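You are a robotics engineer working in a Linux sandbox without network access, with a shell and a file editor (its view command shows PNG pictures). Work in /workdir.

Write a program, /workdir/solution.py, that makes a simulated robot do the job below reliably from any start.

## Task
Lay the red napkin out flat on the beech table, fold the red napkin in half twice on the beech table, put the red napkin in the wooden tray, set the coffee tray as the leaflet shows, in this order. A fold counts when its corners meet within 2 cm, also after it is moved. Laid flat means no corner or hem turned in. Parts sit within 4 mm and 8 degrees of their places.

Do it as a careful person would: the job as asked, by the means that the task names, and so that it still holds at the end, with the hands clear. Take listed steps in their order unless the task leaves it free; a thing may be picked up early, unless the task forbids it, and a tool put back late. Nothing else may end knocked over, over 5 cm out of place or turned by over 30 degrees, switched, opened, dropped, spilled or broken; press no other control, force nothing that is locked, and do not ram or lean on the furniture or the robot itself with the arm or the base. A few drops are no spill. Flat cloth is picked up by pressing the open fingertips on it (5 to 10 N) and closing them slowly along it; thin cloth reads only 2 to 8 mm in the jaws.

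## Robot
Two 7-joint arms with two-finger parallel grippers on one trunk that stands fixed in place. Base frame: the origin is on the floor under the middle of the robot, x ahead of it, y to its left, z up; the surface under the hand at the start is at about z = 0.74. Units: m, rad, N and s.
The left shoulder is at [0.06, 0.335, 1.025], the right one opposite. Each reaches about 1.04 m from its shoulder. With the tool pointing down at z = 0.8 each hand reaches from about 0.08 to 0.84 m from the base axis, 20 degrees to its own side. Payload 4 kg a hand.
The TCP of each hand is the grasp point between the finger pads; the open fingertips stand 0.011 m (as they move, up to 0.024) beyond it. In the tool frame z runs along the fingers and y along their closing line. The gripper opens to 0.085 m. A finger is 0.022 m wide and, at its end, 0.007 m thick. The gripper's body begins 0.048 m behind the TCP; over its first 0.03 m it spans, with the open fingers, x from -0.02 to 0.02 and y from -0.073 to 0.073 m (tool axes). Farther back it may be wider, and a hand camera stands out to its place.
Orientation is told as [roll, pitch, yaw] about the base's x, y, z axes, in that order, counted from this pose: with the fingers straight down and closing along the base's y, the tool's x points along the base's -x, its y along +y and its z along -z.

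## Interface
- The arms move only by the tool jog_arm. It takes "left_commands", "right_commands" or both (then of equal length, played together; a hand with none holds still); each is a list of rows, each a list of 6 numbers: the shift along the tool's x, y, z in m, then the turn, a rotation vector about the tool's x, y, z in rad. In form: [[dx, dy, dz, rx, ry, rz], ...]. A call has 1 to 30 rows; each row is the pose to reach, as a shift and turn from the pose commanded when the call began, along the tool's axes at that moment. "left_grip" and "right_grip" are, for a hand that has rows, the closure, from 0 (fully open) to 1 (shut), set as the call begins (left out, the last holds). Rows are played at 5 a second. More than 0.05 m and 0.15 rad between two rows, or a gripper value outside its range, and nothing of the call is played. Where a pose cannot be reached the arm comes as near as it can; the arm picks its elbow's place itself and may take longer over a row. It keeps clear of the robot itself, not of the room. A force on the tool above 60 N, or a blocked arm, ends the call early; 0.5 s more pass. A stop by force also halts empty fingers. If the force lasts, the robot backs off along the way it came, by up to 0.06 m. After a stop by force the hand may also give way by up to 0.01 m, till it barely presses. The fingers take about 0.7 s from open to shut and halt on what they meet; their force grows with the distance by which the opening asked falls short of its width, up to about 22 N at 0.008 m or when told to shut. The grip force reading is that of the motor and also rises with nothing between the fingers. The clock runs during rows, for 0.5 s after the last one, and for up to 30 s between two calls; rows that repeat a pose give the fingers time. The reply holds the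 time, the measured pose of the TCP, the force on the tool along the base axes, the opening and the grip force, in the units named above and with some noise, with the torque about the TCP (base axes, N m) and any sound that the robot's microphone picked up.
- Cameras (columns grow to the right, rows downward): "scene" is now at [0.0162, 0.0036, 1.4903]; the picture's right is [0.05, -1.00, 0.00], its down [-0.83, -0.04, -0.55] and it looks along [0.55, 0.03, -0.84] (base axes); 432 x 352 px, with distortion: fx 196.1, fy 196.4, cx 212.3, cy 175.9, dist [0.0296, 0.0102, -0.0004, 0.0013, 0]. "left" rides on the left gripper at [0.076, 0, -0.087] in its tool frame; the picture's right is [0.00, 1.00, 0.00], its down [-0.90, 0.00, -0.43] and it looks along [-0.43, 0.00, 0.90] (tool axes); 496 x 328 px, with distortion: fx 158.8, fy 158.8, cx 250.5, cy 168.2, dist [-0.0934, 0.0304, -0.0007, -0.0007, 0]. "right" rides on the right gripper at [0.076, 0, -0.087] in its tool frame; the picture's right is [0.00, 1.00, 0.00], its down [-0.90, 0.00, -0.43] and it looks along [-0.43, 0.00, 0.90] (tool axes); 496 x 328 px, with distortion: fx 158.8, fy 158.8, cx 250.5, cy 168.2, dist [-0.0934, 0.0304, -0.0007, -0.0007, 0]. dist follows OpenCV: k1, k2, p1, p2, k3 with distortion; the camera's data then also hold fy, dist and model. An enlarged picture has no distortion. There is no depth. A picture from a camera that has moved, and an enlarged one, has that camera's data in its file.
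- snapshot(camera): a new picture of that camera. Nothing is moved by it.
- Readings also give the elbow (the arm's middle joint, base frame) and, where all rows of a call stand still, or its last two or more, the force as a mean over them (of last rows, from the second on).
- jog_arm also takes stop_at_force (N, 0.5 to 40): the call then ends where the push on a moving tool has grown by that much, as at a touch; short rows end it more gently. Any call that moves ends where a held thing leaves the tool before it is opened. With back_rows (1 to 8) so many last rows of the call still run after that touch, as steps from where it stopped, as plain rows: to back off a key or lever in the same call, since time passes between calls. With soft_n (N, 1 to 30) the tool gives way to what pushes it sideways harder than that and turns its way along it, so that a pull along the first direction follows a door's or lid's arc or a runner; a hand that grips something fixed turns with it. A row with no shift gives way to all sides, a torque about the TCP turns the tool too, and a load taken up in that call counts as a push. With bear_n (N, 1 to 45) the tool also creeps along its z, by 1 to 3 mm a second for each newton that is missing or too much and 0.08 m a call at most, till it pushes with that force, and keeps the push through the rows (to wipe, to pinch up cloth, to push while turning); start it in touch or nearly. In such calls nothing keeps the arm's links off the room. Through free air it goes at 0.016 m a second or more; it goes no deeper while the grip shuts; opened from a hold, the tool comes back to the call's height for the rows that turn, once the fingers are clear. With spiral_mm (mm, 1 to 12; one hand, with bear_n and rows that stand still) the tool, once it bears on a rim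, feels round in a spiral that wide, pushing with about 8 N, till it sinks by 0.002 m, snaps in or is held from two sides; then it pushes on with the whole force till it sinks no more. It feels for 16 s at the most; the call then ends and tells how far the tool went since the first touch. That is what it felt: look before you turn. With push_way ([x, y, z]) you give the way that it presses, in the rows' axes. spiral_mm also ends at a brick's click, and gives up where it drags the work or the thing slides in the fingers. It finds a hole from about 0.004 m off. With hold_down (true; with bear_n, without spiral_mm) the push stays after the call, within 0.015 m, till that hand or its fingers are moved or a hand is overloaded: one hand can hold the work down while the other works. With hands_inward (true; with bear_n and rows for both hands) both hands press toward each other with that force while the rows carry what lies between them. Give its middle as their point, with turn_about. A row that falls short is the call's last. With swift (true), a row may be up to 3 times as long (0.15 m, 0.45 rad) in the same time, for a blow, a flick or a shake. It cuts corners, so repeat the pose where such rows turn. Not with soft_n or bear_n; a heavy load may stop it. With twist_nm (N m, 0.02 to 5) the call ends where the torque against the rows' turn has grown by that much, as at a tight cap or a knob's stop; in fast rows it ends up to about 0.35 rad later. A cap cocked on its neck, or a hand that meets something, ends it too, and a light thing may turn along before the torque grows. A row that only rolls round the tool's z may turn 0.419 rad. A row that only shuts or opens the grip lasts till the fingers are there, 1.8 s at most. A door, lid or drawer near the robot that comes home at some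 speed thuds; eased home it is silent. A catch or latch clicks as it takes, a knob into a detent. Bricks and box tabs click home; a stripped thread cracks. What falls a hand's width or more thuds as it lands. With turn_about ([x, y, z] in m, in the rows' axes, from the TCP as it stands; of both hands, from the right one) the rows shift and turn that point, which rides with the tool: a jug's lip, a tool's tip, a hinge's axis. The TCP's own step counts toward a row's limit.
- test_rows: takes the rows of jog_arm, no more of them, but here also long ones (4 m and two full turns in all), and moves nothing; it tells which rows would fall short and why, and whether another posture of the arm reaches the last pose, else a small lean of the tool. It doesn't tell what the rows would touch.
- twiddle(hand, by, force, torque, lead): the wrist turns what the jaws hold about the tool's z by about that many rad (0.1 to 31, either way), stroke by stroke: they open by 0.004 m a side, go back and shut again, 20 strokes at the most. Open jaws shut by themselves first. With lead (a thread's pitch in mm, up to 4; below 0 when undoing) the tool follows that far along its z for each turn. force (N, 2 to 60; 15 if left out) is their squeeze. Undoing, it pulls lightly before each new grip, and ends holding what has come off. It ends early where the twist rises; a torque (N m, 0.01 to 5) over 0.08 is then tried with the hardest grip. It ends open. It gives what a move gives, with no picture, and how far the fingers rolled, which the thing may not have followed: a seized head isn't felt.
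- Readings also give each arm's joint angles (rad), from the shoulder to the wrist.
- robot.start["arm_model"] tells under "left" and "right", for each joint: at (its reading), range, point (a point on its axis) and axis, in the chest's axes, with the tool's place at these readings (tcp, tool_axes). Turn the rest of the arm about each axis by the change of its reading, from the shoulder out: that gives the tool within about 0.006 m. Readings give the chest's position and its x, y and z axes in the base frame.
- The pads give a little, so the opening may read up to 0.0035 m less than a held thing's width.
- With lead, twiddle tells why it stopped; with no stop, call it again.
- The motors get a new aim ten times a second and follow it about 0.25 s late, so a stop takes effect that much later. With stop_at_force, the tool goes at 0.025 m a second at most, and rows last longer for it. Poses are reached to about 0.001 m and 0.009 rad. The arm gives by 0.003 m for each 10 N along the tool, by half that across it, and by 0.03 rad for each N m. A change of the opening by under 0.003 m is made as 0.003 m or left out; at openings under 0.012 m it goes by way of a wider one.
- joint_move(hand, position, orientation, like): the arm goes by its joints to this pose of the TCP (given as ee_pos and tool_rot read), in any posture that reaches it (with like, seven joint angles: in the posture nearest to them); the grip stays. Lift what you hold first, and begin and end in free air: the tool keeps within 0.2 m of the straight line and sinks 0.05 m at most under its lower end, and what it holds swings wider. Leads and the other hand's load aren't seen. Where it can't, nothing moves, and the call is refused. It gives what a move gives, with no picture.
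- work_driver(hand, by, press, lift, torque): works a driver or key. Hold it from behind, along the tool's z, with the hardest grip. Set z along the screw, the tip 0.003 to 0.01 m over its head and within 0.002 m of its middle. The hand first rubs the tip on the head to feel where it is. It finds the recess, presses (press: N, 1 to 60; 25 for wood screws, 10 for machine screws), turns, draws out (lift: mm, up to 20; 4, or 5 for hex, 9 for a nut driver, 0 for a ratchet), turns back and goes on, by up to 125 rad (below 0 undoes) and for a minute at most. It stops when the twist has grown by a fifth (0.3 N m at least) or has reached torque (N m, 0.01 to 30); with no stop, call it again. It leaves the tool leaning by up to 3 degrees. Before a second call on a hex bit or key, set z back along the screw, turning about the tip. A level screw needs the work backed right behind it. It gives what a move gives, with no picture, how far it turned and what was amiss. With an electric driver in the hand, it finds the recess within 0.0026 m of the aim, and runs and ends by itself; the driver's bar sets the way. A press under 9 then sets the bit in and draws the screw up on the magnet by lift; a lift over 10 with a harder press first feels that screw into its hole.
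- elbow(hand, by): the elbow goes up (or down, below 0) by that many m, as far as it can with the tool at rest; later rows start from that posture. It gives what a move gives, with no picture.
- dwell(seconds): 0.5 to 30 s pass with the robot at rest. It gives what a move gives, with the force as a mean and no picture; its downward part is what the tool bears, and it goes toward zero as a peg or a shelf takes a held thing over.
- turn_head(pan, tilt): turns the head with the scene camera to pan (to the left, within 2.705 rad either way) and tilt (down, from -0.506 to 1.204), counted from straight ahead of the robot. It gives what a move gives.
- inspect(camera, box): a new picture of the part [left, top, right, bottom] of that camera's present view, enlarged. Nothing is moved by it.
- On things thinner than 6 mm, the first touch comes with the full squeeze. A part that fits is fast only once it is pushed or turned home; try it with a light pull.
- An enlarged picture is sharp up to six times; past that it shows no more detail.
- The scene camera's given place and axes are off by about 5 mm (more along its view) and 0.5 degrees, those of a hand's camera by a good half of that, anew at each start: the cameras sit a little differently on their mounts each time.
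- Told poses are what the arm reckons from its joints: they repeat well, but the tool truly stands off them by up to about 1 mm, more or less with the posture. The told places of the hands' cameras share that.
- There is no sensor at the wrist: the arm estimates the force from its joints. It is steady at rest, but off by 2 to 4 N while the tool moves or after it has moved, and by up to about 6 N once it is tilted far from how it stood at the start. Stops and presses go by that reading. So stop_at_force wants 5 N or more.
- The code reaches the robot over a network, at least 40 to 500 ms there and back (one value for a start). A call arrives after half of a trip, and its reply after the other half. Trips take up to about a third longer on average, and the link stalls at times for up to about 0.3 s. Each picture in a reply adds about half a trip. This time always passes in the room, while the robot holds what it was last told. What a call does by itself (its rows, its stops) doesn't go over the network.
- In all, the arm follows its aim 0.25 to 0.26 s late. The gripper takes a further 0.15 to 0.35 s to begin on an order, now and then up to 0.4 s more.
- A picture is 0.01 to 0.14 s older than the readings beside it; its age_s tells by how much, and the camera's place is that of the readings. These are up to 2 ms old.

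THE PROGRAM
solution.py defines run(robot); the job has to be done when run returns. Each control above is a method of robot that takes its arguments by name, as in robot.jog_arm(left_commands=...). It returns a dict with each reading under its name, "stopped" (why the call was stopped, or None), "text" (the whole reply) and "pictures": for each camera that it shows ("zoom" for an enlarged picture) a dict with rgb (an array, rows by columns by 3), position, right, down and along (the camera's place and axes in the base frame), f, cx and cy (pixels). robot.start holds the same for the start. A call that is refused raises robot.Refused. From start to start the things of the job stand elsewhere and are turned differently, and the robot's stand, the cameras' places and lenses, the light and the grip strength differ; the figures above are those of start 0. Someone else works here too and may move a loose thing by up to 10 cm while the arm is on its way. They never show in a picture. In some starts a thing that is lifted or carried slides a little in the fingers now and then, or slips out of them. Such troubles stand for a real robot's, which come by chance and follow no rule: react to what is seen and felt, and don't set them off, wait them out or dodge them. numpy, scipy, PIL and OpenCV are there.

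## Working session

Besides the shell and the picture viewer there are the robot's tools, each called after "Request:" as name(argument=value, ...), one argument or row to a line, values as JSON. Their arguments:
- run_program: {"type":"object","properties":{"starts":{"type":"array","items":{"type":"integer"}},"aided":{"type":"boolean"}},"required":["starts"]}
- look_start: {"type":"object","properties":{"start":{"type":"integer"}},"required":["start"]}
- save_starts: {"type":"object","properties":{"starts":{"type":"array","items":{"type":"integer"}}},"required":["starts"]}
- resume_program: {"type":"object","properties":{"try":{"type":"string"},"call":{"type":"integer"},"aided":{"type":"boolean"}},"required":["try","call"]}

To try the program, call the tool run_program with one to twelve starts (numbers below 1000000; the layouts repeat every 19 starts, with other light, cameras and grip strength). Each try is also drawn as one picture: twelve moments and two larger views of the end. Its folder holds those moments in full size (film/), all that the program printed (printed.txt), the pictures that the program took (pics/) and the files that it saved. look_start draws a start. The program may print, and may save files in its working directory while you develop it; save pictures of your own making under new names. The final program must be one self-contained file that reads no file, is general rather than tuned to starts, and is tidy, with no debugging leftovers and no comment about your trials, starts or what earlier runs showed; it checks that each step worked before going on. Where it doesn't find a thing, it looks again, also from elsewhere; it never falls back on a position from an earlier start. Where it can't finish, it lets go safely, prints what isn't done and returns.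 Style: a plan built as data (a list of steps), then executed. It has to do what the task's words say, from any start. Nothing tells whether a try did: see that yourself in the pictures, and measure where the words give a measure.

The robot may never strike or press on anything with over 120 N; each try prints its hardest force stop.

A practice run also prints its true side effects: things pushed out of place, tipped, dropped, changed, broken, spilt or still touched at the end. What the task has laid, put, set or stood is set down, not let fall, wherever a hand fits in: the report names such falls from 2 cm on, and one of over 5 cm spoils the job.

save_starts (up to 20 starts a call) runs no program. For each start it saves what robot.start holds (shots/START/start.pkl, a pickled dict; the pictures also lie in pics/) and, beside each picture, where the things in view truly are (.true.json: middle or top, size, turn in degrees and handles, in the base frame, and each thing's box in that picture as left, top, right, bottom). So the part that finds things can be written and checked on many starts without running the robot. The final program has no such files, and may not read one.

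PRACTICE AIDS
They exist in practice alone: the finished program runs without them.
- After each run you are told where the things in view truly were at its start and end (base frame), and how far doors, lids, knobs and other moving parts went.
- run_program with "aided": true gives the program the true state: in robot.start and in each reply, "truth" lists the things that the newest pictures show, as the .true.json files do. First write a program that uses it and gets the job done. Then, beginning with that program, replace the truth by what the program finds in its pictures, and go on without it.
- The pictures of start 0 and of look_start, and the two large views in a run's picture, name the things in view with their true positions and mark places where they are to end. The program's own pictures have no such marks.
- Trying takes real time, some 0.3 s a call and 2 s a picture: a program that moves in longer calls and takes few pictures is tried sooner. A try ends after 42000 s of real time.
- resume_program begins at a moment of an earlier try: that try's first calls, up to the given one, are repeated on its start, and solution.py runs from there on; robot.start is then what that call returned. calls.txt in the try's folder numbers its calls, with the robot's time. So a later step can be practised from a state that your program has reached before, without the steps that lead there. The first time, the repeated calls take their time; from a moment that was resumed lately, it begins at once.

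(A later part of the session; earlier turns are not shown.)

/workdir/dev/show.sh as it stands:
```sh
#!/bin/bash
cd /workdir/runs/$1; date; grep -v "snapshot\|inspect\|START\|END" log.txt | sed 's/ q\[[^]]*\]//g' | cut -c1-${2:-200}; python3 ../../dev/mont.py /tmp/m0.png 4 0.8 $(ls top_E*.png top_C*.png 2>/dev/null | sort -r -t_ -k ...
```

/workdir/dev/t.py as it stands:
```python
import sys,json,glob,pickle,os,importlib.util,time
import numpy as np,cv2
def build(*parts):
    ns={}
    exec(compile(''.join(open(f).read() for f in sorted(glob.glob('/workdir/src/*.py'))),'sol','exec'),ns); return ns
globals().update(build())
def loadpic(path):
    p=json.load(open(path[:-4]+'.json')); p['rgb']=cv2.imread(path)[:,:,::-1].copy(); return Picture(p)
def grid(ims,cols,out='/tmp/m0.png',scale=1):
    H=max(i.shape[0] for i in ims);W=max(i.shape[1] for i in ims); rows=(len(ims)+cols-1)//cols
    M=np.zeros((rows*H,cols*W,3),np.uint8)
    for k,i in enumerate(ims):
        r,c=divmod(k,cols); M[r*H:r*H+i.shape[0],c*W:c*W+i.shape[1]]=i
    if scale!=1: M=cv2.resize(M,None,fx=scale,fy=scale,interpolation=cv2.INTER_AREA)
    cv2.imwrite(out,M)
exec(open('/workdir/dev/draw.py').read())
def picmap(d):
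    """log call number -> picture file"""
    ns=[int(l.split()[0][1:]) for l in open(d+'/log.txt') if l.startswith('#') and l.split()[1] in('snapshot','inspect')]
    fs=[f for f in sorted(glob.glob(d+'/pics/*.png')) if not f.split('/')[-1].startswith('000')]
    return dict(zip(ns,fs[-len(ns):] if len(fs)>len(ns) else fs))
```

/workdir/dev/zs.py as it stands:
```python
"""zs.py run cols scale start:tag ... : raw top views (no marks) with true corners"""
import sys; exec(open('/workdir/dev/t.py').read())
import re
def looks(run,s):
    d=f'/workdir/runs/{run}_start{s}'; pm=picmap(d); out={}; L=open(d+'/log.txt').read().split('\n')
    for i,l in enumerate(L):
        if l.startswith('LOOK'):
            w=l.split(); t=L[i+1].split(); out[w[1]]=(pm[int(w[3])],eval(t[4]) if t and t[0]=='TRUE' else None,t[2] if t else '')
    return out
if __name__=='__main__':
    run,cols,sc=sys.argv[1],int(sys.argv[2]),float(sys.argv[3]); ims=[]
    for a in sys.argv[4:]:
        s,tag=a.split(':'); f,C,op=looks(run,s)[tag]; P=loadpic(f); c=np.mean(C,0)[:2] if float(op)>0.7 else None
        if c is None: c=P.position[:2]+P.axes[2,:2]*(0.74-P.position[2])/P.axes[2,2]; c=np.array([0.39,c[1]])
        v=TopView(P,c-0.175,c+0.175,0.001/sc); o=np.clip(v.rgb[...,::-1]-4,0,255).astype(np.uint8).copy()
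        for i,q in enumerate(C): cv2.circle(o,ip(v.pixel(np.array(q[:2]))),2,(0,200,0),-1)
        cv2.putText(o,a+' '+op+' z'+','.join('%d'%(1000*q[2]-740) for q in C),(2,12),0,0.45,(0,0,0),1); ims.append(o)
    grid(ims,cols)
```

```bash
cd /workdir; cat dev/wrap.py; cat dev/wrapc.py | head -80; diff old/src_033/45_fold.py src/45_fold.py | head -120
```

```text
# ================================================================ development harness
import time as _time, pickle as _pickle, traceback as _tb
_LOG=open('log.txt','a')
import builtins as _b
def log(*a): _b.print(' '.join(map(str,a)).replace(', ',',').replace('-0.0,','0,').replace('0.0,','0,').replace('[0.','[.').replace(',0.',',.').replace('-0.','-.'),file=_LOG,flush=True)
def r3(v,n=3): return np.round(np.asarray(v,float),n).tolist()
TRUTH={}
class Spy:
    def __init__(s,robot):
        s.r=robot; s.Refused=robot.Refused; s.n=0; s.start=robot.start; s.note(s.start)
        if 'left_ee_pos' not in s.start: s.start=s.dwell(seconds=0.5)
    def note(s,o):
        for t in (o.get('truth') or []): TRUTH[t['name']]=t
    def __getattr__(s,name):
        f=getattr(s.r,name)
        def call(**k):
            t=_time.time(); o=f(**k); s.n+=1; s.note(o)
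            if name in('snapshot','inspect'): log('#%d'%s.n,name,k.get('camera')); return o
            hs=[h for h in HANDS if h+'_commands' in k or k.get('hand')==h]
            opts={a:b for a,b in k.items() if not a.endswith('commands') and a not in('like',)}
            log('#%d'%s.n,name[:4],len(k.get(hs[0]+'_commands',[])) if hs else '',{a:(round(b,2) if isinstance(b,float) else b) for a,b in opts.items()},'t',o.get('time'),o.get('stopped') or '',
                *['%s %s %s F%s gap %s q%s'%(h[0].upper(),r3(o[h+'_ee_pos']),r3(o[h+'_tool_rot'],2),r3(o[h+'_contact_force'],0),o[h+'_finger_gap'],r3(o[h+'_joint angles'],1)) for h in hs if h+'_ee_pos' in o])
            ex=[l for l in o['text'].split('\n') if l and not l.startswith(('left_','right_','time','chest','head','left joints','right joints'))]
            if ex: log('    ',ex)
            return o
        return call
def ip(p): return tuple(int(round(float(v))) for v in p)
_PIC=[0]; _LAST={}; LIMIT=[1e9]
class TimeUp(Exception): pass
def save_cloth(c,tag,pinches=()):
    n=TRUTH.get('red napkin'); o=draw_cloth(c,n and n['own_corners'],'%s %s'%(tag,n['lies_open'] if n else ''))
    for h,p in pinches:
        col=(0,255,0) if h=='left' else (255,255,0); a=unit(p.ridge); b=unit(p.ridge+np.pi/2)*p.opening/2
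        for sg in(1,-1): cv2.line(o,ip(c.view.pixel(p.spot+sg*b-0.011*a)),ip(c.view.pixel(p.spot+sg*b+0.011*a)),col,3)
    cv2.imwrite('top_%s.png'%tag,o)
def apart():
    C=np.array(TRUTH['red napkin']['own_corners']); return sorted(int(1000*length(a[:2]-b[:2])) for a,b in itertools.combinations(C,2))
def truth(tag):
    n=TRUTH.get('red napkin')
    if n: log('TRUE',tag,n['lies_open'],n['top_z'],n['own_corners'],apart())
def _describe(job,c,word):
    log(word,_LAST['tag'],'call',job.rig.robot.n,'t',job.rig.reply['time'],'area %.3f hem %.2f'%(c.area/NAPKIN**2,c.hem.mean()),'sides',r3(c.sides()),'bulge %.3f'%c.bulge(),'blunt',(1000*c.blunted()).round().astype(int).tolist(),'corners',[(r3(k.xy),round(k.score,2),k.parity) for k in c.corners])
    truth(_LAST['tag']); save_cloth(c,_LAST['tag'])
_look=look_at_napkin
def look_at_napkin(job):
    c=_look(job); _PIC[0]+=1; _LAST['tag']='%02d'%_PIC[0]
    _describe(job,c,'LOOK')
    if job.rig.reply['time']>LIMIT[0] or job.misses>7: raise TimeUp()
    return c
_approach=approach
def approach(job,cloth,pinches):
    log('TAKE',{h:(('corner' if getattr(p,'corner',None) else 'hem' if getattr(p,'hems',None) else 'fold'),r3(p.spot),round(np.degrees(p.ridge)),round(p.opening,3)) for h,p in pinches.items()})
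    save_cloth(cloth,_LAST['tag'],pinches.items()); before={h:p.spot.copy() for h,p in pinches.items()}
    o=_approach(job,cloth,pinches); log('NEAR',o,{h:r3(1000*(p.spot-before[h]),1) for h,p in pinches.items()}); return o
_shift_to=Cloth.shift_to
def shift_to(self,other,xy):
    o=_shift_to(self,other,xy); log('  like %.2f'%o[1]); return o
Cloth.shift_to=shift_to
_plan=plan_spread
def _say(s,t): log('PLAN n',len(s.holds),'by_hem',s.by_hem,'way',s.way,'turn %.2f span %.3f widest %.3f cost %.2f cpu %.1f'%(s.turn,s.span,s.widest,s.cost,_time.process_time()-t),'OVER'*s.turn_over); return s
def plan_spread(job,cloth,last_hem,one_handed):
    t=_time.process_time(); return _say(_plan(job,cloth,last_hem,one_handed),t)
_over=plan_turning_over
def plan_turning_over(job,cloth):
    t=_time.process_time(); return _say(_over(job,cloth),t)
_into=look_into_tray
def look_into_tray(job):
    c=_into(job); _PIC[0]+=1; _LAST['tag']='%02d'%_PIC[0]
    if c.found: _describe(job,c,'INTO')
    return c
_shortfall=shortfall
def shortfall(a,b):
    o=_shortfall(a,b); log('SHORT',r3(1000*o,1)); return o
_home=draw_page_home
def draw_page_home(job,*a):
    o=_home(job,*a); log('HEM',r3(a[0]),r3(o)); truth('page'); return o
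PEEK=[0]

# ---- coffee logging
FULL={'saucer':'coffee saucer','cup':'guest cup','tumbler':'small water tumbler','dish':'brass sweet dish','lid':'domed dish lid','bottle':'lemon cologne bottle'}
def true_foot(k):
    t=TRUTH.get(FULL[k])
    if not t: return None
    y=np.radians(t['yaw']); return np.r_[t['centre'][:2]-0.010*unit(y)*(k=="cup"),t['foot_top_z'][0]],y,t['tilt']
def vs_truth(p):
    t=true_foot(p.name); o='%s sc%.2f tilt%.0f'%(p.name,p.score,np.degrees(p.tilt))
    if t is None: return o+' at %s turn %.0f'%(r3(p.foot,4),np.degrees(p.turn))
    return o+' err%s turn%+.0f Ttilt%s'%(r3(1000*(p.foot-t[0]),1),np.degrees(wrap(p.turn-t[1])),t[2])
def true_tray():
    t=TRUTH.get('copper coffee tray'); return t and Box(t['centre'][:2],np.radians(t['yaw']),(0.25,0.15))
_QUIET=[0]
def _wrap(name,after):
    f=globals()[name]
    def g(*a,**k):
        o=f(*a,**k); after(o,*a); return o
    globals()[name]=g
_fitted=Part.fitted
def fitted(self,views,reach,free=2):
    o=_fitted(self,views,reach,free)
    if reach!=0.002: log('  fit',len(views),free,vs_truth(o))
    return o
Part.fitted=fitted
_marks=Part.with_marks_found
def marks(self,views):
    o=_marks(self,views); log('  marks',o and vs_truth(o)); return o
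Part.with_marks_found=marks
_wrap('look_over',lambda o,job,xy: log('OVER',r3(xy),[vs_truth(p) for p in o.values()]))
_wrap('look_closely',lambda o,job,r: log('CLOSE',r.name,o and vs_truth(o),o and 'goal off %s'%r3(1000*(o.foot-place_of(job,r.name).foot),1)))
_wrap('choose_grip',lambda o,job,p,g: log('GRIP',p.name,'yaw',round(np.degrees(o[0].yaw)),'pitch',r3(o[0].pitch),'twist',r3(o[1])))
_wrap('pick_up',lambda o,job,p,g: log('PICK',p.name,o,job.rig.gap('right')))
def _tray(job):
    b=job.room.things['coffee tray']; t=true_tray(); return t and (r3(1000*(b.centre-t.centre),1),round(np.degrees(b.yaw-t.yaw),1))
_wrap('gauge_camera',lambda o,job: log('GAUGE',r3(1000*job.rig.camera_error['right'],1),_tray(job)))
_wrap('track_coffee_tray',lambda o,job: log('TRACK',o,_tray(job)))
_wrap('ring_in',lambda o,P,xy,r,reach: log('  ring',r,None if o is None else r3(1000*(o-xy),1)))
def _sight(o,job,name):
    p=job.parts[name]; log('SIGHT',name,o,_tray(job)); 
    if IN_HAND:
        v=close_view(job,p); log('  inhand expected',vs_truth(p),'score there %.2f'%p.shape.match(p.foot[None],p.axes[None],[v])[0]); p.fitted([v],0.003,5)
_wrap('sight_place',_sight)
IN_HAND=False
def verdict():
    t=true_tray()
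    for k in FULL:
        f=true_foot(k)
        if f and t:
            ring=RINGS[SEATS.get(k,(k,))[0]][0]
            print(k,r3(1000*(t.local(f[0][:2])-ring),1),f[0][2],round(np.degrees(wrap(f[1]-t.yaw))),f[2],end='; ')
6,7c6,10
< SCOOP_OPENING = 0.054
< SCOOP_DEPTH = 0.046      # from an edge to the fingertips, once they have scooped it up
---
> PAGE_DEPTH = 0.046       # from the hem to the fingertips that hold it for the second fold
> PAGE_ASIDE = 0.005       # from that hem's middle toward the loose corners
> PAGE_SHORT = 0.003       # the top layer is laid this much short, as the layer under it comes out longer
> TOW_DEPTH = 0.056        # from the folded napkin's corner to the fingertips that tow it
> OUTER_LAYER = 0.291      # the lengths of the top and the bottom layer together
13,14c16,19
<             (0.8, 0.79, 0.65), (1.0, 0.758, 0.85)]
< PAGE_DEPTH = 0.103       # from the hem to where the turned half lies smooth while the jaws still hold it
---
>             (0.8, 0.795, 0.62), (1.05, 0.758, 0.82)]
> PIN_DEPTH = 0.103        # from its hem to where the turned half is watched and then pinned
> PIN_LEAN = 0.65
> FINGER_THICKNESS = 0.007
26a32,45
> def corner_spread(job, cloth, number):
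>     """How far apart the four loose corners lie, at this corner of the twice folded napkin's outline.
> 
>     The stripes tell the top one, the outline the one that stands out most, and the sides' lengths those hidden below.
>     """
>     corner, legs = cloth.frame_corner(number)
>     top = shortfall(cloth.corner_stripes(number), job.top_stripes)
>     near = cloth.outline[length(cloth.outline - corner) < 0.04]
>     outermost = ((near - corner) @ legs.T).min(axis=0, initial=0.0)
>     hem_side, crease_side = cloth.sides()[[number, number - 1]]
>     hidden = np.array([hem_side - NAPKIN / 2 - top[0], 2 * crease_side - top[1] - OUTER_LAYER])
>     return length(np.ptp([top, outermost, np.maximum(hidden, 0)], axis=0))
> 
> 
28,31c47,49
<     """Whether the napkin lies folded in four, with the top layer reaching the outline's corner nearest to this place."""
<     if not is_rectangle(cloth, (NAPKIN / 2, NAPKIN / 2), 0.014):
<         return False
<     return length(shortfall(cloth.corner_stripes(np.argmin(length(cloth.frame() - where))), job.top_stripes)) < 0.015
---
>     """Whether the napkin lies smoothly folded in four, with its loose corners together near this place."""
>     return (is_rectangle(cloth, (NAPKIN / 2, NAPKIN / 2), 0.016) and min(map(cloth.evenness, range(4))) > 0.6
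>             and corner_spread(job, cloth, np.argmin(length(cloth.frame() - where))) < 0.017)
54c72,73
<     rig, front, y = job.rig, job.room.front, job.strip_middle()
---
>     rig, front = job.rig, job.room.front
>     y = min(job.strip_middle() + 0.03, job.room.free_sides()[1] - 0.19)
61c80
<     job.top_stripes = cloth.corner_stripes(3)
---
>     job.top_stripes = cloth.corner_stripes(0)
63d81
<     crease = min(0.29, min(job.room.back(y + 0.15), job.room.back(y - 0.15)) - front - 0.11)
66c84
<               for hand in HANDS} for x, z in ((-0.03, 0.92), (-0.03, 0.81), (0.06, 0.77), (crease, 0.751))]
---
>               for hand in HANDS} for x, z in ((-0.03, 0.92), (-0.03, 0.81), (0.06, 0.77), (0.225, 0.751))]
71c89
<     if not is_rectangle(look_at_napkin(job), (NAPKIN / 2, NAPKIN), 0.011):
---
>     if not is_rectangle(look_at_napkin(job), (NAPKIN / 2, NAPKIN), 0.017):
75c93
< def scoop(job, cloth, edge, outward, yaw):
---
> def scoop(job, hand, cloth, edge, outward, depth):
78c96
<     One finger holds the layers down while the other, on the table, pushes them all up against it.
---
>     One finger holds the layers down, this far in, while the other, on the table, pushes them all up against it.
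80,87c98,105
<     rig = job.rig
<     pinch = Pinch(edge - (SCOOP_DEPTH - SCOOP_OPENING / 2) * outward, yaw, SCOOP_OPENING, 0.05 * outward)
<     if approach(job, cloth, {"left": pinch}):
<         rig.move({"left": pinch.tool("left", 0.005)}, speed=0.12)
<         rig.stay(["left"], rows=5, bear_n=8)
<         for gap in SCOOP_OPENING * np.array([2, 1, 0]) / 3:
<             rig.move({"left": shifted(rig.aim["left"], xy=-SCOOP_OPENING / 6 * outward)}, {"left": gap}, speed=0.02, bear_n=8)
<         if holding(job, ["left"]):
---
>     rig, opening = job.rig, depth + 0.008
>     pinch = Pinch(edge - (depth - opening / 2) * outward, across_yaw(hand, outward), opening, 0.05 * outward)
>     if approach(job, cloth, {hand: pinch}):
>         rig.move({hand: pinch.tool(hand, 0.005)}, speed=0.12)
>         rig.stay([hand], rows=5, bear_n=8)
>         for gap in opening * np.array([2, 1, 0]) / 3:
>             rig.move({hand: shifted(rig.aim[hand], xy=-opening / 6 * outward)}, {hand: gap}, speed=0.02, bear_n=8)
>         if holding(job, [hand]):
89,90c107,108
<             return pinch.spot - SCOOP_OPENING / 2 * outward
<         let_go(job, {"left": SCOOP_OPENING}, {"left": SCOOP_OPENING / 2 * outward})
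---
>             return pinch.spot - opening / 2 * outward
>         let_go(job, {hand: opening}, {hand: opening / 2 * outward})
95,96c113,115
< def lead_left(job, tools, **options):
<     follow(job, [{"left": within_reach("left", tool)} for tool in tools], **options)
---
> def across_yaw(hand, line):
>     """The yaw at which a hand's jaws close along this line, which runs about sideways."""
>     return SIDE[hand] * np.pi + wrap(heading(line) + np.pi / 2, np.pi)
99,104c118,119
< def iron(job, edge, outward, yaw, floor):
<     """Run the shut fingertips out to this edge, just over the folded napkin, to take out the ridge left by the jaws."""
<     first, last = (fingertips_at(edge - inset * outward, floor + 0.008, yaw) for inset in (0.062, 0.014))
<     job.rig.dash({"left": shifted(first, 0.05)}, {"left": 0.0})
<     lead_left(job, [first, last], speed=0.08, rest=1)
<     lead_left(job, [shifted(last, 0.08)], speed=0.15)
---
> def lead(job, hand, tools, **options):
>     follow(job, [{hand: within_reach(hand, tool)} for tool in tools], **options)
107,113c122,131
< def draw_page_home(job, crease, line, first_stripe):
<     """Watch the turned half's stripes from above, and draw it on till its hem will come to lie on the hem below."""
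<     rig = job.rig
<     rig.dash({"right": pose(crease - 0.016 * line, 1.03, heading(line) - np.pi)}, {"right": FULL_GAP})
<     low, high = crease - (0.13, 0.06), crease + (0.13, 0.22)
<     for _ in range(3):
<         cloth = see_cloth(job, rig.enlarge("right", level_corners(low, high)), low, high)
---
> def draw_page_home(job, hem, way, first_stripe):
>     """Watch the turned half's stripes from above, and draw it on till its hem will come to lie on the hem below.
```

```bash
cd /workdir; python3 dev/zs.py 033 4 0.7 53:09 53:11 47:15 47:16 55:07 55:08 43:07 43:08; grep -n "LOOK 10" -A22 runs/033_start53/log.txt | cut -c1-330
```

```text
184:LOOK 10 call 115 t 207.3 area 0.970 hem 0.93 sides [.285,.286,.293,.29] bulge 0.005 blunt [-3,0,-2,1] corners [([.545,.214],.91,0),([.255,.222],.88,1),([.255,-.072],.94,0),([.554,-.075],.85,1)]
185-TRUE 10 0.94 0.748 [[.537,.215,.744],[.251,.221,.741],[.25,-.07,.741],[.541,-.072,.741]] [286,287,291,291,404,412]
186-TAKE {'left': ('fold',[.398,.202],91,.042),'right': ('fold',[.402,-.055],-89,.042)}
187-#116 jog_ 7 {'swift': True,'left_grip': 0.51,'right_grip': 0.51} t 210.1  L [.397,.201,.867] [0,0,1.59] F[-2.0,2.0,-.0] gap 0.0424 q[-.5,.9,-1.4,2.0,1.0,1.2,.2] R [.402,-.055,.865] [0,-.01,-1.56] F[1.0,0,-.0] gap 0.0424 q[.3,.6,-.5,1.8,.4,.9,.5]
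188-#117 snapshot left
189-  like 0.96
190-#118 snapshot right
191-  like 0.98
192-NEAR True {'left': [-7.0,-.0],'right': [-8.0,2.0]}
193-#119 jog_ 4 {} t 211.7  L [.39,.202,.766] [0,0,1.59] F[-2.0,-1.0,2.0] gap 0.0424 q[-.4,1.1,-1.2,2.1,1.3,1.0,-.0] R [.394,-.054,.765] [0,-.01,-1.56] F[-1.0,1.0,3.0] gap 0.0424 q[.4,.8,-.4,1.9,.5,.6,.4]
194-#120 jog_ 4 {'bear_n': 7} t 213.1  L [.39,.202,.764] [0,0,1.59] F[-1.0,-1.0,4.0] gap 0.0424 q[-.4,1.1,-1.2,2.1,1.3,1.0,-.0] R [.394,-.054,.763] [0,-.01,-1.56] F[-1.0,0,7.0] gap 0.0424 q[.4,.8,-.4,1.9,.5,.6,.4]
195-#121 jog_ 4 {'bear_n': 7,'left_grip': 1.0,'right_grip': 1.0} t 216.5  L [.391,.201,.765] [0,0,1.58] F[-2.0,-1.0,7.0] gap 0.0021 q[-.4,1.1,-1.2,2.1,1.3,1.0,-.0] R [.395,-.054,.765] [0,0,-1.56] F[-1.0,0,7.0] gap 0.0021 q[.4,.8,-.4,1.9,.5,.6,.4]
196-#122 jog_ 30 {} t 223.1  L [.512,.183,.77] [.5,0,1.58] F[-2.0,-1.0,-.0] gap 0.0021 q[-.2,1.4,-1.1,1.1,.8,1.6,.8] R [.511,-.074,.77] [-.5,0,-1.57] F[0,0,4.0] gap 0.0021 q[.2,1.2,-.5,1.0,.2,1.5,1.0]
197-#123 jog_ 2 {'left_grip': 0.76,'right_grip': 0.76} t 224.4  L [.512,.183,.771] [.5,0,1.58] F[-2.0,-1.0,-.0] gap 0.02 q[-.2,1.4,-1.1,1.1,.8,1.6,.8] R [.511,-.074,.77] [-.5,0,-1.57] F[0,1.0,5.0] gap 0.0195 q[.2,1.2,-.5,1.0,.2,1.5,1.0]
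198-#124 jog_ 6 {} t 226.2  L [.557,.183,.84] [.5,0,1.58] F[-3.0,-3.0,-1.0] gap 0.02 q[-.1,1.3,-1.2,.9,.8,1.8,.9] R [.556,-.074,.84] [-.5,0,-1.57] F[1.0,1.0,-1.0] gap 0.02 q[.3,1.2,-.5,.6,.2,1.8,1.0]
199-#125 jog_ 8 {'swift': True} t 229.0  L [.418,.4,1.029] [0,0,1.58] F[-2.0,0,2.0] gap 0.02 q[-1.1,.7,-1.7,1.7,.7,1.6,.9] R [.419,-.42,1.028] [0,0,-1.57] F[0,1.0,.0] gap 0.02 q[-.7,.2,-.5,1.7,.1,1.2,1.7]
200-#126 inspect scene
201-LOOK 11 call 126 t 229.0 area 0.519 hem 0.89 sides [.153,.287,.158,.287] bulge 0.005 blunt [-2,0,2,5] corners [([.523,.2],.89,1),([.373,.186],.9,1),([.395,-.103],.96,0)]
202-TRUE 11 0.49 0.759 [[.37,.177,.741],[.366,.185,.744],[.387,-.1,.741],[.46,-.068,.742]] [8,79,261,269,277,285]
203-PRINT 229 s,done: fold the napkin in half
204-#127 inspect scene
205-LOOK 12 call 127 t 229.0 area 0.519 hem 0.89 sides [.153,.287,.158,.288] bulge 0.005 blunt [-2,0,1,4] corners [([.523,.2],.89,1),([.373,.186],.91,1),([.395,-.103],.96,0)]
206-TRUE 12 0.49 0.759 [[.37,.177,.741],[.366,.185,.744],[.387,-.1,.741],[.46,-.068,.742]] [8,79,261,269,277,285]
```

View /tmp/m0.png

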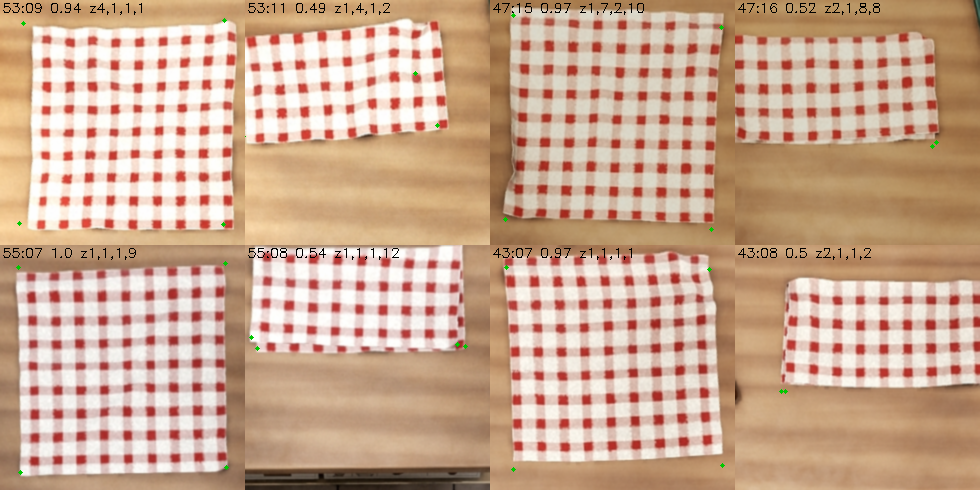

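```bash
cd /workdir; awk '/^MID/{f=1} f' runs/033_start44/log.txt | cut -c1-260 | sed 's/ q\[.*//' | grep -n "" | sed -n '60,150p'
```

```text
60:  fit 2 5 saucer sc0.89 tilt1 err[-.3,-.5,.8] turn-0 Ttilt0
61:CLOSE saucer saucer sc0.89 tilt0 err[-.3,-.3,.0] turn+0 Ttilt0 goal off [239.5,-55.4,.0]
62:GRIP saucer yaw 315 pitch 0.0 twist 0.0
63:#199 jog_ 6 {'swift': True,'right_grip': 0.84} t 446.7  R [.596,-.315,.9] [-.56,0,-2.15] F[1.0,-2.0,-1.0] gap 0.0137
64:#200 jog_ 5 {} t 448.6  R [.595,-.315,.796] [-.56,0,-2.15] F[1.0,-1.0,.0] gap 0.0137
65:#201 inspect right
66:  fit 1 2 saucer sc0.72 tilt0 err[1.5,-1.0,.0] turn+0 Ttilt0
67:#202 jog_ 6 {'stop_at_force': 8} t 451.2  R [.584,-.308,.776] [-.56,-.01,-2.15] F[2.0,-2.0,1.0] gap 0.0137
68:#203 jog_ 3 {'right_grip': 1.0} t 453.1  R [.585,-.308,.776] [-.56,-.01,-2.15] F[2.0,-2.0,1.0] gap 0.0016
69:PICK saucer True 0.0016
70:#204 jog_ 6 {} t 455.2  R [.585,-.307,.866] [-.56,0,-2.15] F[1.0,0,-.0] gap 0.0016
71:#205 jog_ 11 {} t 458.2  R [.306,-.299,.866] [-.56,0,-2.28] F[2.0,-2.0,-.0] gap 0.0016
72:#206 inspect right
73:  ring 0.027 [-.1,.6]
74:SIGHT saucer True ([-.6,-.6],np.float64(0.6))
75:#207 jog_ 7 {} t 461.1  R [.341,-.257,.806] [-.56,0,-2.28] F[2.0,-1.0,-3.0] gap 0.0016
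76:#208 jog_ 5 {'stop_at_force': 6} t 463.0  R [.341,-.257,.781] [-.56,0,-2.28] F[1.0,-2.0,-1.0] gap 0.0016
77:#209 jog_ 5 {'stop_at_force': 6} t 464.9  R [.341,-.256,.775] [-.57,0,-2.28] F[0,1.0,3.0] gap 0.0016
78:#210 jog_ 2 {'right_grip': 0.84} t 467.2  R [.341,-.256,.775] [-.57,0,-2.28] F[2.0,-1.0,.0] gap 0.014
79:#211 jog_ 3 {} t 468.7  R [.351,-.266,.796] [-.56,0,-2.28] F[2.0,-1.0,.0] gap 0.014
80:#212 jog_ 5 {'swift': True,'right_grip': 0.0} t 470.8  R [.275,-.265,.909] [0,0,-2.1] F[1.0,0,-.0] gap 0.085
81:#213 inspect right
82:#214 jog_ 2 {'swift': True} t 473.0  R [.311,-.204,.909] [0,0,-2.1] F[0,0,.0] gap 0.085
83:#215 inspect right
84:  fit 2 2 saucer sc0.87 tilt0 err[0,-.1,.0] turn+1 Ttilt0
85:  fit 2 5 saucer sc0.88 tilt1 err[0,-.7,-1.2] turn+1 Ttilt0
86:CLOSE saucer saucer sc0.87 tilt0 err[0,-.1,.0] turn+1 Ttilt0 goal off [1.7,-.3,.0]
87:PRINT 473 s,done: stand the saucer on its ring
88:#216 jog_ 5 {'swift': True,'right_grip': 0.0} t 476.5  R [.504,-.4,.98] [0,0,-2.1] F[1.0,-1.0,1.0] gap 0.085
89:#217 snapshot right
90:OVER [.53,-.357] ['dish sc0.80 tilt0 err[1.5,-.3,.0] turn+0 Ttilt0','cup sc0.78 tilt0 err[-.2,2.0,.0] turn+0 Ttilt0','lid sc0.64 tilt0 err[-.5,.5,.0] turn+0 Ttilt0','bottle sc0.68 tilt0 err[-.8,.2,.0] turn+0 Ttilt0','tumbler sc0.55 tilt0 err[-1.2,-.8,.0] turn+
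91:#218 jog_ 3 {'swift': True,'right_grip': 0.0} t 479.7  R [.55,-.433,.91] [0,0,-2.1] F[1.0,0,1.0] gap 0.085
92:#219 inspect right
93:#220 jog_ 2 {'swift': True} t 482.3  R [.585,-.374,.909] [0,0,-2.1] F[1.0,0,.0] gap 0.085
94:#221 inspect right
95:  fit 2 2 cup sc0.77 tilt0 err[-.2,.2,.0] turn+0 Ttilt0
96:  fit 2 5 cup sc0.78 tilt2 err[-.8,-1.0,-.2] turn+0 Ttilt0
97:  marks cup sc0.77 tilt0 err[-.2,.2,.0] turn+0 Ttilt0
98:CLOSE cup cup sc0.77 tilt0 err[-.2,.2,.0] turn+0 Ttilt0 goal off [272.8,-169.9,-5.0]
99:GRIP cup yaw 30 pitch 0.0 twist 0.0
100:#222 jog_ 5 {'swift': True,'right_grip': 0.14} t 485.3  R [.575,-.393,.9] [0,0,-.84] F[0,1.0,2.0] gap 0.0733
101:#223 jog_ 4 {} t 487.0  R [.575,-.393,.834] [0,0,-.84] F[0,0,1.0] gap 0.0733
102:#224 inspect right
103:  fit 1 2 cup sc0.86 tilt0 err[-.7,1.7,.0] turn+0 Ttilt0
104:#225 jog_ 9 {'stop_at_force': 8} t 490.2  R [.575,-.394,.793] [0,0,-.84] F[1.0,0,-1.0] gap 0.0733
105:#226 jog_ 3 {'right_grip': 0.47} t 492.1  R [.575,-.394,.794] [0,0,-.84] F[1.0,0,-.0] gap 0.0558
106:PICK cup True 0.0558
107:#227 jog_ 6 {} t 494.4 stopped in row 6 (right hand): the held thing left the tool; the commanded pose is now the measured one R [.575,-.393,.889] [0,0,-.84] F[0,0,.0] gap 0.0452
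108:     ['stopped in row 6 (right hand): the held thing left the tool; the commanded pose is now the measured one']
109:#228 jog_ 3 {'swift': True,'right_grip': 0.0} t 496.6  R [.6,-.436,.91] [0,0,-1.05] F[1.0,0,-.0] gap 0.0846
110:#229 inspect right
111:#230 jog_ 2 {'swift': True} t 499.2  R [.565,-.376,.91] [0,0,-1.05] F[1.0,0,.0] gap 0.0846
112:#231 inspect right
113:  fit 2 2 cup sc0.30 tilt0 err[-14.8,12.2,23.0] turn+39 Ttilt75
114:  fit 2 5 cup sc0.35 tilt7 err[-15.6,21.2,25.1] turn+39 Ttilt75
115:CLOSE cup None None
116:#232 jog_ 3 {'swift': True,'right_grip': 0.0} t 501.5  R [.554,-.4,.98] [0,0,-1.05] F[1.0,0,-.0] gap 0.085
117:#233 snapshot right
118:OVER [.53,-.357] ['dish sc0.79 tilt0 err[.7,-.8,.0] turn+0 Ttilt0','lid sc0.70 tilt0 err[-.3,-.3,.0] turn+0 Ttilt0','bottle sc0.75 tilt0 err[-.8,-.3,.0] turn+0 Ttilt0','tumbler sc0.58 tilt0 err[0,-2.0,.0] turn+0 Ttilt0']
119:#234 jog_ 3 {'swift': True,'right_grip': 0.0} t 504.7  R [.6,-.436,.979] [0,0,-1.05] F[0,0,.0] gap 0.0846
120:#235 snapshot right
121:OVER [.575,-.393] ['dish sc0.83 tilt0 err[1.2,-2.2,.0] turn+0 Ttilt0','lid sc0.74 tilt0 err[-.5,-.4,.0] turn+0 Ttilt0','bottle sc0.75 tilt0 err[-1.0,-.9,.0] turn+0 Ttilt0','tumbler sc0.49 tilt0 err[165.7,-140.2,.0] turn+0 Ttilt0']
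122:#236 jog_ 5 {'swift': True,'right_grip': 0.0} t 508.8  R [.33,-.329,.979] [0,0,-1.05] F[2.0,1.0,.0] gap 0.085
123:#237 snapshot right
124:OVER [.305,-.286] ['dish sc0.84 tilt0 err[-4.3,2.1,.0] turn+0 Ttilt0','tumbler sc0.61 tilt0 err[-1.6,.6,.0] turn+0 Ttilt0']
125:#238 jog_ 6 {'swift': True,'right_grip': 0.0} t 512.9  R [.65,-.406,.979] [0,0,-1.57] F[-1.0,0,1.0] gap 0.085
126:#239 snapshot right
127:OVER [.65,-.357] ['dish sc0.84 tilt0 err[1.5,-1.3,.0] turn+0 Ttilt0','lid sc0.65 tilt0 err[.5,.2,.0] turn+0 Ttilt0']
128:#240 jog_ 5 {'swift': True,'right_grip': 0.0} t 516.4  R [.529,-.226,.98] [0,0,-1.57] F[0,-1.0,1.0] gap 0.085
129:#241 snapshot right
130:OVER [.53,-.177] ['dish sc0.82 tilt0 err[.2,2.0,.0] turn+0 Ttilt0']
131:#242 jog_ 6 {'swift': True,'right_grip': 0.0} t 520.1  R [.529,-.588,.98] [0,0,-1.57] F[0,0,-.0] gap 0.0846
132:#243 snapshot right
133:OVER [.53,-.537] ['lid sc0.81 tilt0 err[-1.0,-1.0,.0] turn+0 Ttilt0']
134:#244 jog_ 7 {'swift': True,'right_grip': 0.0} t 524.4  R [.304,-.156,.98] [0,0,-1.57] F[0,0,.0] gap 0.085
135:#245 snapshot right
136:OVER [.305,-.106] []
137:#246 jog_ 6 {'swift': True,'right_grip': 0.0} t 529.5  R [.306,-.515,.98] [0,0,-1.57] F[0,-1.0,1.0] gap 0.085
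138:#247 snapshot right
139:OVER [.305,-.466] ['dish sc0.84 tilt0 err[-4.8,-1.1,.0] turn+0 Ttilt0','lid sc0.74 tilt0 err[-2.8,1.1,.0] turn+0 Ttilt0','tumbler sc0.45 tilt0 err[-159.3,-120.1,.0] turn+0 Ttilt0']
140:PRINT 530 s,could not stand the cup on the saucer,handle to the right: the cup is not to be seen
141:#248 jog_ 5 {'swift': True} t 533.5  R [.42,-.42,1.03] [0,0,-1.57] F[1.0,0,.0] gap 0.085
142:#249 jog_ 4 {'swift': True,'right_grip': 0.0} t 536.0  R [.306,-.335,.979] [0,0,-1.57] F[0,0,.0] gap 0.085
143:#250 snapshot right
144:PRINT saucer [.9,.4] 0.744 0 0
145:PRINT cup [216.5,301.6] 0.721 -31 75
146:PRINT tumbler [-48.5,99.8] 0.744 8 0
147:PRINT dish [-12.3,175.2] 0.744 8 0
148:PRINT lid [106.1,191.0] 0.744 8 0
149:PRINT bottle [114.8,222.3] 0.744 8 0
150:#251 jog_ 5 {'swift': True} t 538.4  R [.42,-.42,1.03] [0,0,-1.57] F[1.0,1.0,-.0] gap 0.085
```

```bash
cd /workdir; for d in runs/*; do if grep -q "^GRIP" $d/log.txt 2>/dev/null; then n=$(grep -c "^PICK.*True" $d/log.txt); s=$(awk '/^GRIP/{g=$2;f=1} f&&/^#.*left the tool/{match($0,/row [0-9]+/); r=substr($0,RSTART,RLENGTH); match($0,/R \[[^]]*\]/); printf "%s(%s of %s %s) ", g, r,$3, substr($0,RSTART,RLENGTH)}' $d/log.txt); echo "$(basename $d) picks=$n $s"; fi; done
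```

```text
015_start100 picks=9 
015_start102 picks=6 
015_start103 picks=1 
015_start104 picks=6 
015_start105 picks=6 
015_start106 picks=10 
015_start109 picks=7 
015_start95 picks=7 
015_start97 picks=10 
015_start98 picks=6 
015_start99 picks=11 
033_start39 picks=6 
033_start40 picks=6 
033_start43 picks=6 
033_start44 picks=2 cup(row 6 of 6 R [.575,-.393,.889]) 
033_start46 picks=7 lid(row 4 of 4 R [.486,-.515,.85]) 
033_start47 picks=7 bottle(row 5 of 6 R [.495,-.354,.873]) 
033_start48 picks=6 
033_start50 picks=6 
033_start51 picks=6 
033_start53 picks=6 
033_start54 picks=6 
033_start55 picks=6 
```

```bash
cd /workdir; for d in runs/0{16,17,33}_*; do s=$(awk '/^MID/{exit} /^GRIP/{exit} /^#.*left the tool/{match($0,/row [0-9]+ \([a-z]*/); r=substr($0,RSTART,RLENGTH); match($0,/ t [0-9.]+/); printf "%s/%s%s; ", r,$3, substr($0,RSTART,RLENGTH)}' $d/log.txt); echo "$(basename $d) $s"; done
```

```text
016_start19 
016_start21 row 3 (right/18 t 62.7; 
016_start22 row 3 (left/13 t 89.8; 
016_start23 
016_start25 
016_start26 
016_start28 
016_start30 row 2 (right/2 t 81.8; 
016_start31 
016_start33 
016_start34 row 3 (left/12 t 38.0; 
016_start37 
017_start33 
033_start39 
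033_start40 
033_start43 
033_start44 
033_start46 
033_start47 
033_start48 row 2 (left/2 t 316.8; 
033_start50 
033_start51 
033_start53 
033_start54 
033_start55 row 3 (right/14 t 267.4; 
```

```bash
cd /workdir; for s in 46 47; do echo == $s; awk '/^MID/{f=1} f' runs/033_start$s/log.txt | sed 's/ q\[.*//' | grep -B7 -A12 "^#.*left the tool" | cut -c1-230; done; for s in 100 106 97 99 109 95; do echo == $s; grep -E "^(PICK|CLOSE)" runs/015_start$s/log.txt | cut -c1-120 | awk '{printf "%s | ", $0} END{print ""}' | sed 's/goal off//g; s/CLOSE [a-z]* //g; s/sc0\.[0-9]* //g' | cut -c1-1500; done
```

```text
== 46
#321 jog_ 4 {'swift': True,'right_grip': 0.65} t 578.0  R [.486,-.514,.9] [0,0,-1.1] F[0,-2.0,.0] gap 0.0299
#322 jog_ 4 {} t 579.5  R [.486,-.514,.829] [0,0,-1.1] F[1.0,-1.0,1.0] gap 0.0299
#323 inspect right
  fit 1 2 lid sc0.74 tilt0 err[0,.5,.0] turn+0 Ttilt0
#324 jog_ 8 {'stop_at_force': 8} t 582.2  R [.486,-.515,.798] [0,0,-1.1] F[1.0,0,2.0] gap 0.0299
#325 jog_ 3 {'right_grip': 1.0} t 584.1  R [.486,-.515,.798] [0,0,-1.1] F[1.0,0,2.0] gap 0.0128
PICK lid True 0.0128
#326 jog_ 4 {} t 585.7 stopped in row 4 (right hand): the held thing left the tool; the commanded pose is now the measured one R [.486,-.515,.85] [0,0,-1.1] F[0,0,-.0] gap 0.0
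     ['stopped in row 4 (right hand): the held thing left the tool; the commanded pose is now the measured one']
#327 jog_ 3 {'swift': True,'right_grip': 0.0} t 587.0  R [.511,-.558,.91] [0,0,-1.05] F[0,0,.0] gap 0.0816
#328 inspect right
#329 jog_ 2 {'swift': True} t 588.6  R [.476,-.497,.91] [0,0,-1.05] F[1.0,0,-.0] gap 0.0851
#330 inspect right
  fit 2 2 lid sc0.36 tilt0 err[-2.3,-9.4,.0] turn-7 Ttilt0
  fit 2 5 lid sc0.84 tilt1 err[0,-.3,.3] turn-7 Ttilt0
CLOSE lid None None
#331 jog_ 4 {'swift': True,'right_grip': 0.0} t 590.6  R [.543,-.451,.98] [0,0,-1.05] F[0,-1.0,-.0] gap 0.0851
#332 snapshot right
OVER [.518,-.408] ['lid sc0.61 tilt0 err[-.2,.7,.0] turn-7 Ttilt0']
#333 jog_ 4 {'swift': True,'right_grip': 0.0} t 593.0  R [.504,-.538,.91] [0,0,-1.05] F[0,0,.0] gap 0.0851
== 47
#379 jog_ 3 {'swift': True,'right_grip': 0.51} t 629.3  R [.495,-.354,.9] [0,.21,-.57] F[-2.0,-4.0,-1.0] gap 0.0423
#380 jog_ 3 {} t 630.5  R [.495,-.354,.862] [0,.2,-.57] F[1.0,-1.0,-1.0] gap 0.0423
#381 inspect right
  fit 1 2 bottle sc0.85 tilt0 err[-.5,1.0,.0] turn+0 Ttilt0
#382 jog_ 13 {'stop_at_force': 8} t 634.0  R [.495,-.354,.804] [0,.2,-.57] F[2.0,-1.0,-.0] gap 0.0423
#383 jog_ 3 {'right_grip': 0.79} t 635.8  R [.495,-.354,.804] [0,.2,-.57] F[2.0,-2.0,-.0] gap 0.0299
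PICK bottle True 0.0299
#384 jog_ 6 {} t 637.3 stopped in row 5 (right hand): the held thing left the tool; the commanded pose is now the measured one R [.495,-.354,.873] [0,.2,-.57] F[0,-4.0,-3.0] gap 0.0184
     ['stopped in row 5 (right hand): the held thing left the tool; the commanded pose is now the measured one']
#385 jog_ 3 {'swift': True,'right_grip': 0.0} t 639.0  R [.536,-.377,.911] [0,0,-.52] F[1.0,-1.0,-1.0] gap 0.0852
#386 inspect right
#387 jog_ 2 {'swift': True} t 640.2  R [.474,-.342,.91] [0,0,-.52] F[-1.0,-2.0,-1.0] gap 0.0852
#388 inspect right
  fit 2 2 bottle sc0.84 tilt0 err[-.4,.1,.0] turn-6 Ttilt0
  fit 2 5 bottle sc0.85 tilt1 err[1.0,-.4,-.5] turn-6 Ttilt0
CLOSE bottle bottle sc0.84 tilt0 err[-.4,.1,.0] turn-6 Ttilt0 goal off [238.9,-.2,.0]
GRIP bottle yaw 45 pitch 0.2 twist 0.0
#389 jog_ 2 {'swift': True,'right_grip': 0.51} t 641.8  R [.505,-.349,.9] [0,.2,-.57] F[-1.0,-4.0,-.0] gap 0.042
#390 jog_ 3 {} t 643.0  R [.505,-.349,.862] [0,.2,-.57] F[0,-3.0,-1.0] gap 0.042
#391 inspect right
== 100
saucer tilt0 err[.8,-.3,.0] turn+0 Ttilt0  [220.3,9.3,.0] | PICK saucer True 0.0036 | saucer tilt0 err[1.5,0,.0] turn+0 Ttilt0  [1.0,.5,.0] | cup tilt0 err[.5,-.6,.0] turn+1 Ttilt0  [274.8,-213.5,-9.0] | PICK cup True 0.0556 | cup tilt0 err[.9,.1,.0] turn-1 Ttilt0  [1.5,-.9,.0] | PICK cup True 0.0559 | cup tilt0 err[.4,1.2,.0] turn-1 Ttilt0  [.8,1.2,.0] | tumbler tilt0 err[1.0,-1.0,.0] turn+0 Ttilt0  [85.4,122.5,.0] | PICK tumbler True 0.0468 | tumbler tilt0 err[-.2,-1.2,.0] turn+0 Ttilt0  [-.7,.2,.0] | dish tilt0 err[.7,.3,.0] turn+0 Ttilt0  [166.1,88.8,.0] | PICK dish True 0.0536 | dish tilt0 err[.7,-.8,.0] turn+1 Ttilt0  [1.0,-.2,.0] | PICK dish True 0.0524 | dish tilt0 err[1.4,-.6,.0] turn+0 Ttilt0  [.8,0,.0] | lid tilt0 err[.8,-.5,.0] turn-98 Ttilt0  [292.3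,48.1,-23.0] | PICK lid True 0.0127 | lid tilt0 err[.9,.2,2.0] turn-98 Ttilt0  [.5,-.2,.0] | bottle tilt0 err[1.2,0,.0] turn+0 Ttilt0  [217.7,-36.4,.0] | PICK bottle True 0.03 | bottle tilt0 err[1.4,-.3,.0] turn+37 Ttilt0  [.8,.3,.0] | PICK bottle True 0.03 | bottle tilt0 err[1.3,-.4,.0] turn+36 Ttilt0  [.7,.3,.0] | 
== 106
saucer tilt0 err[1.0,.7,.0] turn+0 Ttilt0  [240,-17.2,.0] | PICK saucer True 0.0036 | saucer tilt0 err[.7,1.2,1.0] turn+1 Ttilt1  [-.2,1.3,.0] | cup tilt0 err[.2,.2,.0] turn+0 Ttilt0  [280.8,-159.9,-5.0] | PICK cup True 0.0556 | cup tilt0 err[.6,.4,.0] turn+0 Ttilt0  [.5,1.2,.0] | tumbler tilt0 err[0,1.2,.0] turn+0 Ttilt0  [102.0,96.6,.0] | PICK tumbler True 0.0468 | tumbler tilt0 err[0,1.4,.0] turn+0 Ttilt0  [0,.7,.0] | dish tilt0 err[1.0,1.0,.0] turn+1 Ttilt0  [183.2,62.5,.0] | PICK dish True 0.0536 | dish tilt0 err[.8,1.3,.0] turn+0 Ttilt0  [1.0,-.2,.0] | lid tilt0 err[.7,1.0,.0] turn+0 Ttilt0  [205.9,-54.3,-23.0] | PICK lid True 0.0128 | lid tilt0 err[.3,.8,2.0] turn+1 Ttilt0  [.5,1.5,.0] | bottle tilt0 err[1.0,1.2,.0] turn+1 Ttilt0  [235.5,-61.9,.0] | PICK bottle True 0.03 | bottle tilt0 err[.7,.9,.0] turn+124 Ttilt0  [.2,-.3,.0] | PICK bottle True 0.0296 | bottle tilt0 err[.5,.6,.0] turn-164 Ttilt0  [1.0,.5,.0] | PICK bottle True 0.03 | bottle tilt0 err[.7,.4,.0] turn-2 Ttilt0  [1.3,.3,.0] | PICK bottle True 0.03 | bottle tilt0 err[1.0,-.6,.0] turn-162 Ttilt0  [1.5,-.7,.0] | PICK bottle True 0.03 | bottle tilt0 err[1.0,.9,.0] turn-167 Ttilt0  [.5,1.8,.0] | 
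== 97
saucer tilt0 err[-.3,-1.0,.0] turn+0 Ttilt0  [237.1,50.4,.0] | PICK saucer True 0.0037 | saucer tilt0 err[.4,-.1,.0] turn-4 Ttilt0  [.7,.2,.0] | cup tilt0 err[.1,-.5,.0] turn-1 Ttilt0  [271.6,-64.6,-5.0] | PICK cup True 0.0558 | cup tilt0 err[-.4,.4,.0] turn-1 Ttilt0  [-.8,.5,.0] | tumbler tilt0 err[-.5,-1.0,.0] turn+0 Ttilt0  [103.1,164.8,.0] | PICK tumbler True 0.0469 | tumbler tilt0 err[-.8,-3.4,1.0] turn+1 Ttilt4  [-.2,-2.6,.0] | PICK tumbler True 0.0469 | tumbler tilt0 err[-.6,-.8,.0] turn+0 Ttilt0  [0,1.0,.0] | dish tilt0 err[-.3,-.5,.0] turn-1 Ttilt0  [184.9,129.6,.0] | PICK dish True 0.053 | dish tilt0 err[-.6,-1.1,.0] turn+0 Ttilt0  [.5,0,.0] | lid tilt0 err[0,-.3,.0] turn+0 Ttilt0  [208.6,12.8,-23.0] | PICK lid True 0.0129 | lid tilt0 err[0,-.7,2.0] turn-3 Ttilt0  [-.4,.4,.0] | bottle tilt0 err[.5,-.3,.0] turn-29 Ttilt0  [235.8,4.6,.0] | PICK bottle True 0.0299 | bottle tilt0 err[-.3,-.1,.0] turn-5 Ttilt0  [0,-.2,.0] | PICK bottle True 0.0299 | bottle tilt0 err[.2,-.8,.0] turn-180 Ttilt0  [.5,0,.0] | PICK bottle True 0.0296 | bottle tilt0 err[-.5,-2.1,.0] turn+153 Ttilt0  [-.2,-2.3,.0] | PICK bottle False 0.0422 | bottle tilt0 err[.5,-.6,.0] turn+0 Ttilt0  [.8,-.8,.0] | PICK bottle True 0.0296 | None None | 
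== 99
saucer tilt0 err[1.0,.5,.0] turn+0 Ttilt0  [233.5,-9.5,.0] | PICK saucer True 0.0029 | saucer tilt0 err[.7,.8,.0] turn-0 Ttilt0  [.3,.8,.0] | cup tilt0 err[.3,.5,.0] turn+0 Ttilt0  [279.3,-169.3,-5.0] | PICK cup True 0.0556 | cup tilt0 err[.9,.8,.0] turn-1 Ttilt0  [0,-1.0,.0] | tumbler tilt0 err[1.0,-1.0,.0] turn+0 Ttilt0  [96.7,103.4,.0] | PICK tumbler True 0.0468 | tumbler tilt0 err[-.7,.6,.0] turn-0 Ttilt0  [-1.0,0,.0] | dish tilt0 err[.7,.7,.0] turn-1 Ttilt0  [176.7,70.1,.0] | PICK dish True 0.0536 | dish tilt0 err[.5,.1,.0] turn+0 Ttilt0  [-.5,-.5,.0] | lid tilt0 err[.8,0,.0] turn+0 Ttilt0  [201.2,-46.1,-23.0] | PICK lid True 0.0128 | lid tilt0 err[0,1.3,2.0] turn-1 Ttilt0  [.5,1.2,.0] | bottle tilt0 err[1.0,1.0,.0] turn-3 Ttilt0  [229.1,-54.3,.0] | PICK bottle True 0.0301 | bottle tilt0 err[.1,1.0,.0] turn+22 Ttilt0  [.3,.7,.0] | PICK bottle True 0.0295 | bottle tilt0 err[.9,.5,.0] turn-0 Ttilt0  [1.0,.3,.0] | PICK bottle True 0.0301 | bottle tilt0 err[.1,.3,.0] turn+28 Ttilt0  [1.3,0,.0] | PICK bottle True 0.0301 | bottle tilt0 err[1.2,.3,.0] turn+1 Ttilt0  [.3,1.0,.0] | PICK bottle True 0.0301 | bottle tilt0 err[.6,.3,.0] turn+26 Ttilt0  [.7,0,.0] | PICK bottle True 0.0301 | bottle tilt0 err[.6,.8,.0] turn+0 Ttilt0  [.8,.6,.0] | 
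== 109
saucer tilt0 err[-1.3,-.8,.0] turn-1 Ttilt0  [245.4,-20.3,.0] | PICK saucer True 0.0032 | saucer tilt0 err[-.7,.1,.0] turn-0 Ttilt0  [0,-.5,.0] | cup tilt0 err[-1.4,.1,.0] turn+0 Ttilt0  [310.7,-135.1,-5.0] | PICK cup True 0.0556 | cup tilt0 err[-.9,0,.0] turn+1 Ttilt0  [-2.1,-1.2,.0] | tumbler tilt0 err[.2,0,.0] turn-1 Ttilt0  [100.6,85.3,.0] | PICK tumbler True 0.0472 | tumbler tilt0 err[-.6,.9,.0] turn-0 Ttilt0  [-.3,.3,.0] | dish tilt0 err[-.8,0,.0] turn+0 Ttilt0  [180,57.1,.0] | PICK dish True 0.0536 | dish tilt0 err[-.8,-.3,.0] turn+2 Ttilt0  [-1.1,-.2,.0] | lid tilt0 err[-1.3,-.5,.0] turn-1 Ttilt0  [210.5,-58.2,-23.0] | PICK lid True 0.0127 | lid tilt0 err[-.3,-.3,2.0] turn-1 Ttilt0  [-.5,0,.0] | bottle tilt0 err[-.8,-.5,.0] turn-1 Ttilt0  [240.8,-64.1,.0] | PICK bottle True 0.0296 | bottle tilt0 err[-.8,-.6,.0] turn+18 Ttilt0  [-.3,-.3,.0] | PICK bottle True 0.03 | bottle tilt0 err[-1.3,.1,.0] turn+18 Ttilt0  [-.8,-.5,.0] | 
== 95
saucer tilt0 err[.2,.8,.0] turn+0 Ttilt0  [232.1,-21.7,.0] | PICK saucer True 0.0028 | saucer tilt0 err[-.1,.5,1.0] turn-1 Ttilt2  [-.2,0,.0] | cup tilt0 err[-.7,2.5,.0] turn+0 Ttilt0  [266.3,-135.2,-5.0] | PICK cup True 0.0556 | cup tilt0 err[-.4,1.5,.0] turn+0 Ttilt0  [1.4,1.0,.0] | tumbler tilt0 err[-.8,.5,.0] turn+0 Ttilt0  [103.3,95.2,.0] | PICK tumbler True 0.0469 | tumbler tilt0 err[-1.8,0,.0] turn+0 Ttilt0  [.2,-.2,.0] | dish tilt0 err[-.3,1.3,.0] turn+0 Ttilt0  [187.6,55.8,.0] | PICK dish True 0.0536 | dish tilt8 err[2.8,-1.5,.2] turn+1 Ttilt3  [2.6,-3.0,-.8] | PICK dish True 0.0549 | dish tilt0 err[.1,1.2,.0] turn+1 Ttilt2  [0,.7,.0] | lid tilt0 err[-.8,.5,.0] turn+0 Ttilt0  [211.1,-61.7,-23.0] | PICK lid True 0.0129 | lid tilt0 err[-.1,.2,2.0] turn+2 Ttilt0  [.7,0,.0] | bottle tilt0 err[0,1.0,.0] turn-83 Ttilt0  [234.1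,-70.6,.0] | PICK bottle True 0.0297 | bottle tilt0 err[-.9,.4,.0] turn-83 Ttilt0  [.2,.7,.0] | 
```

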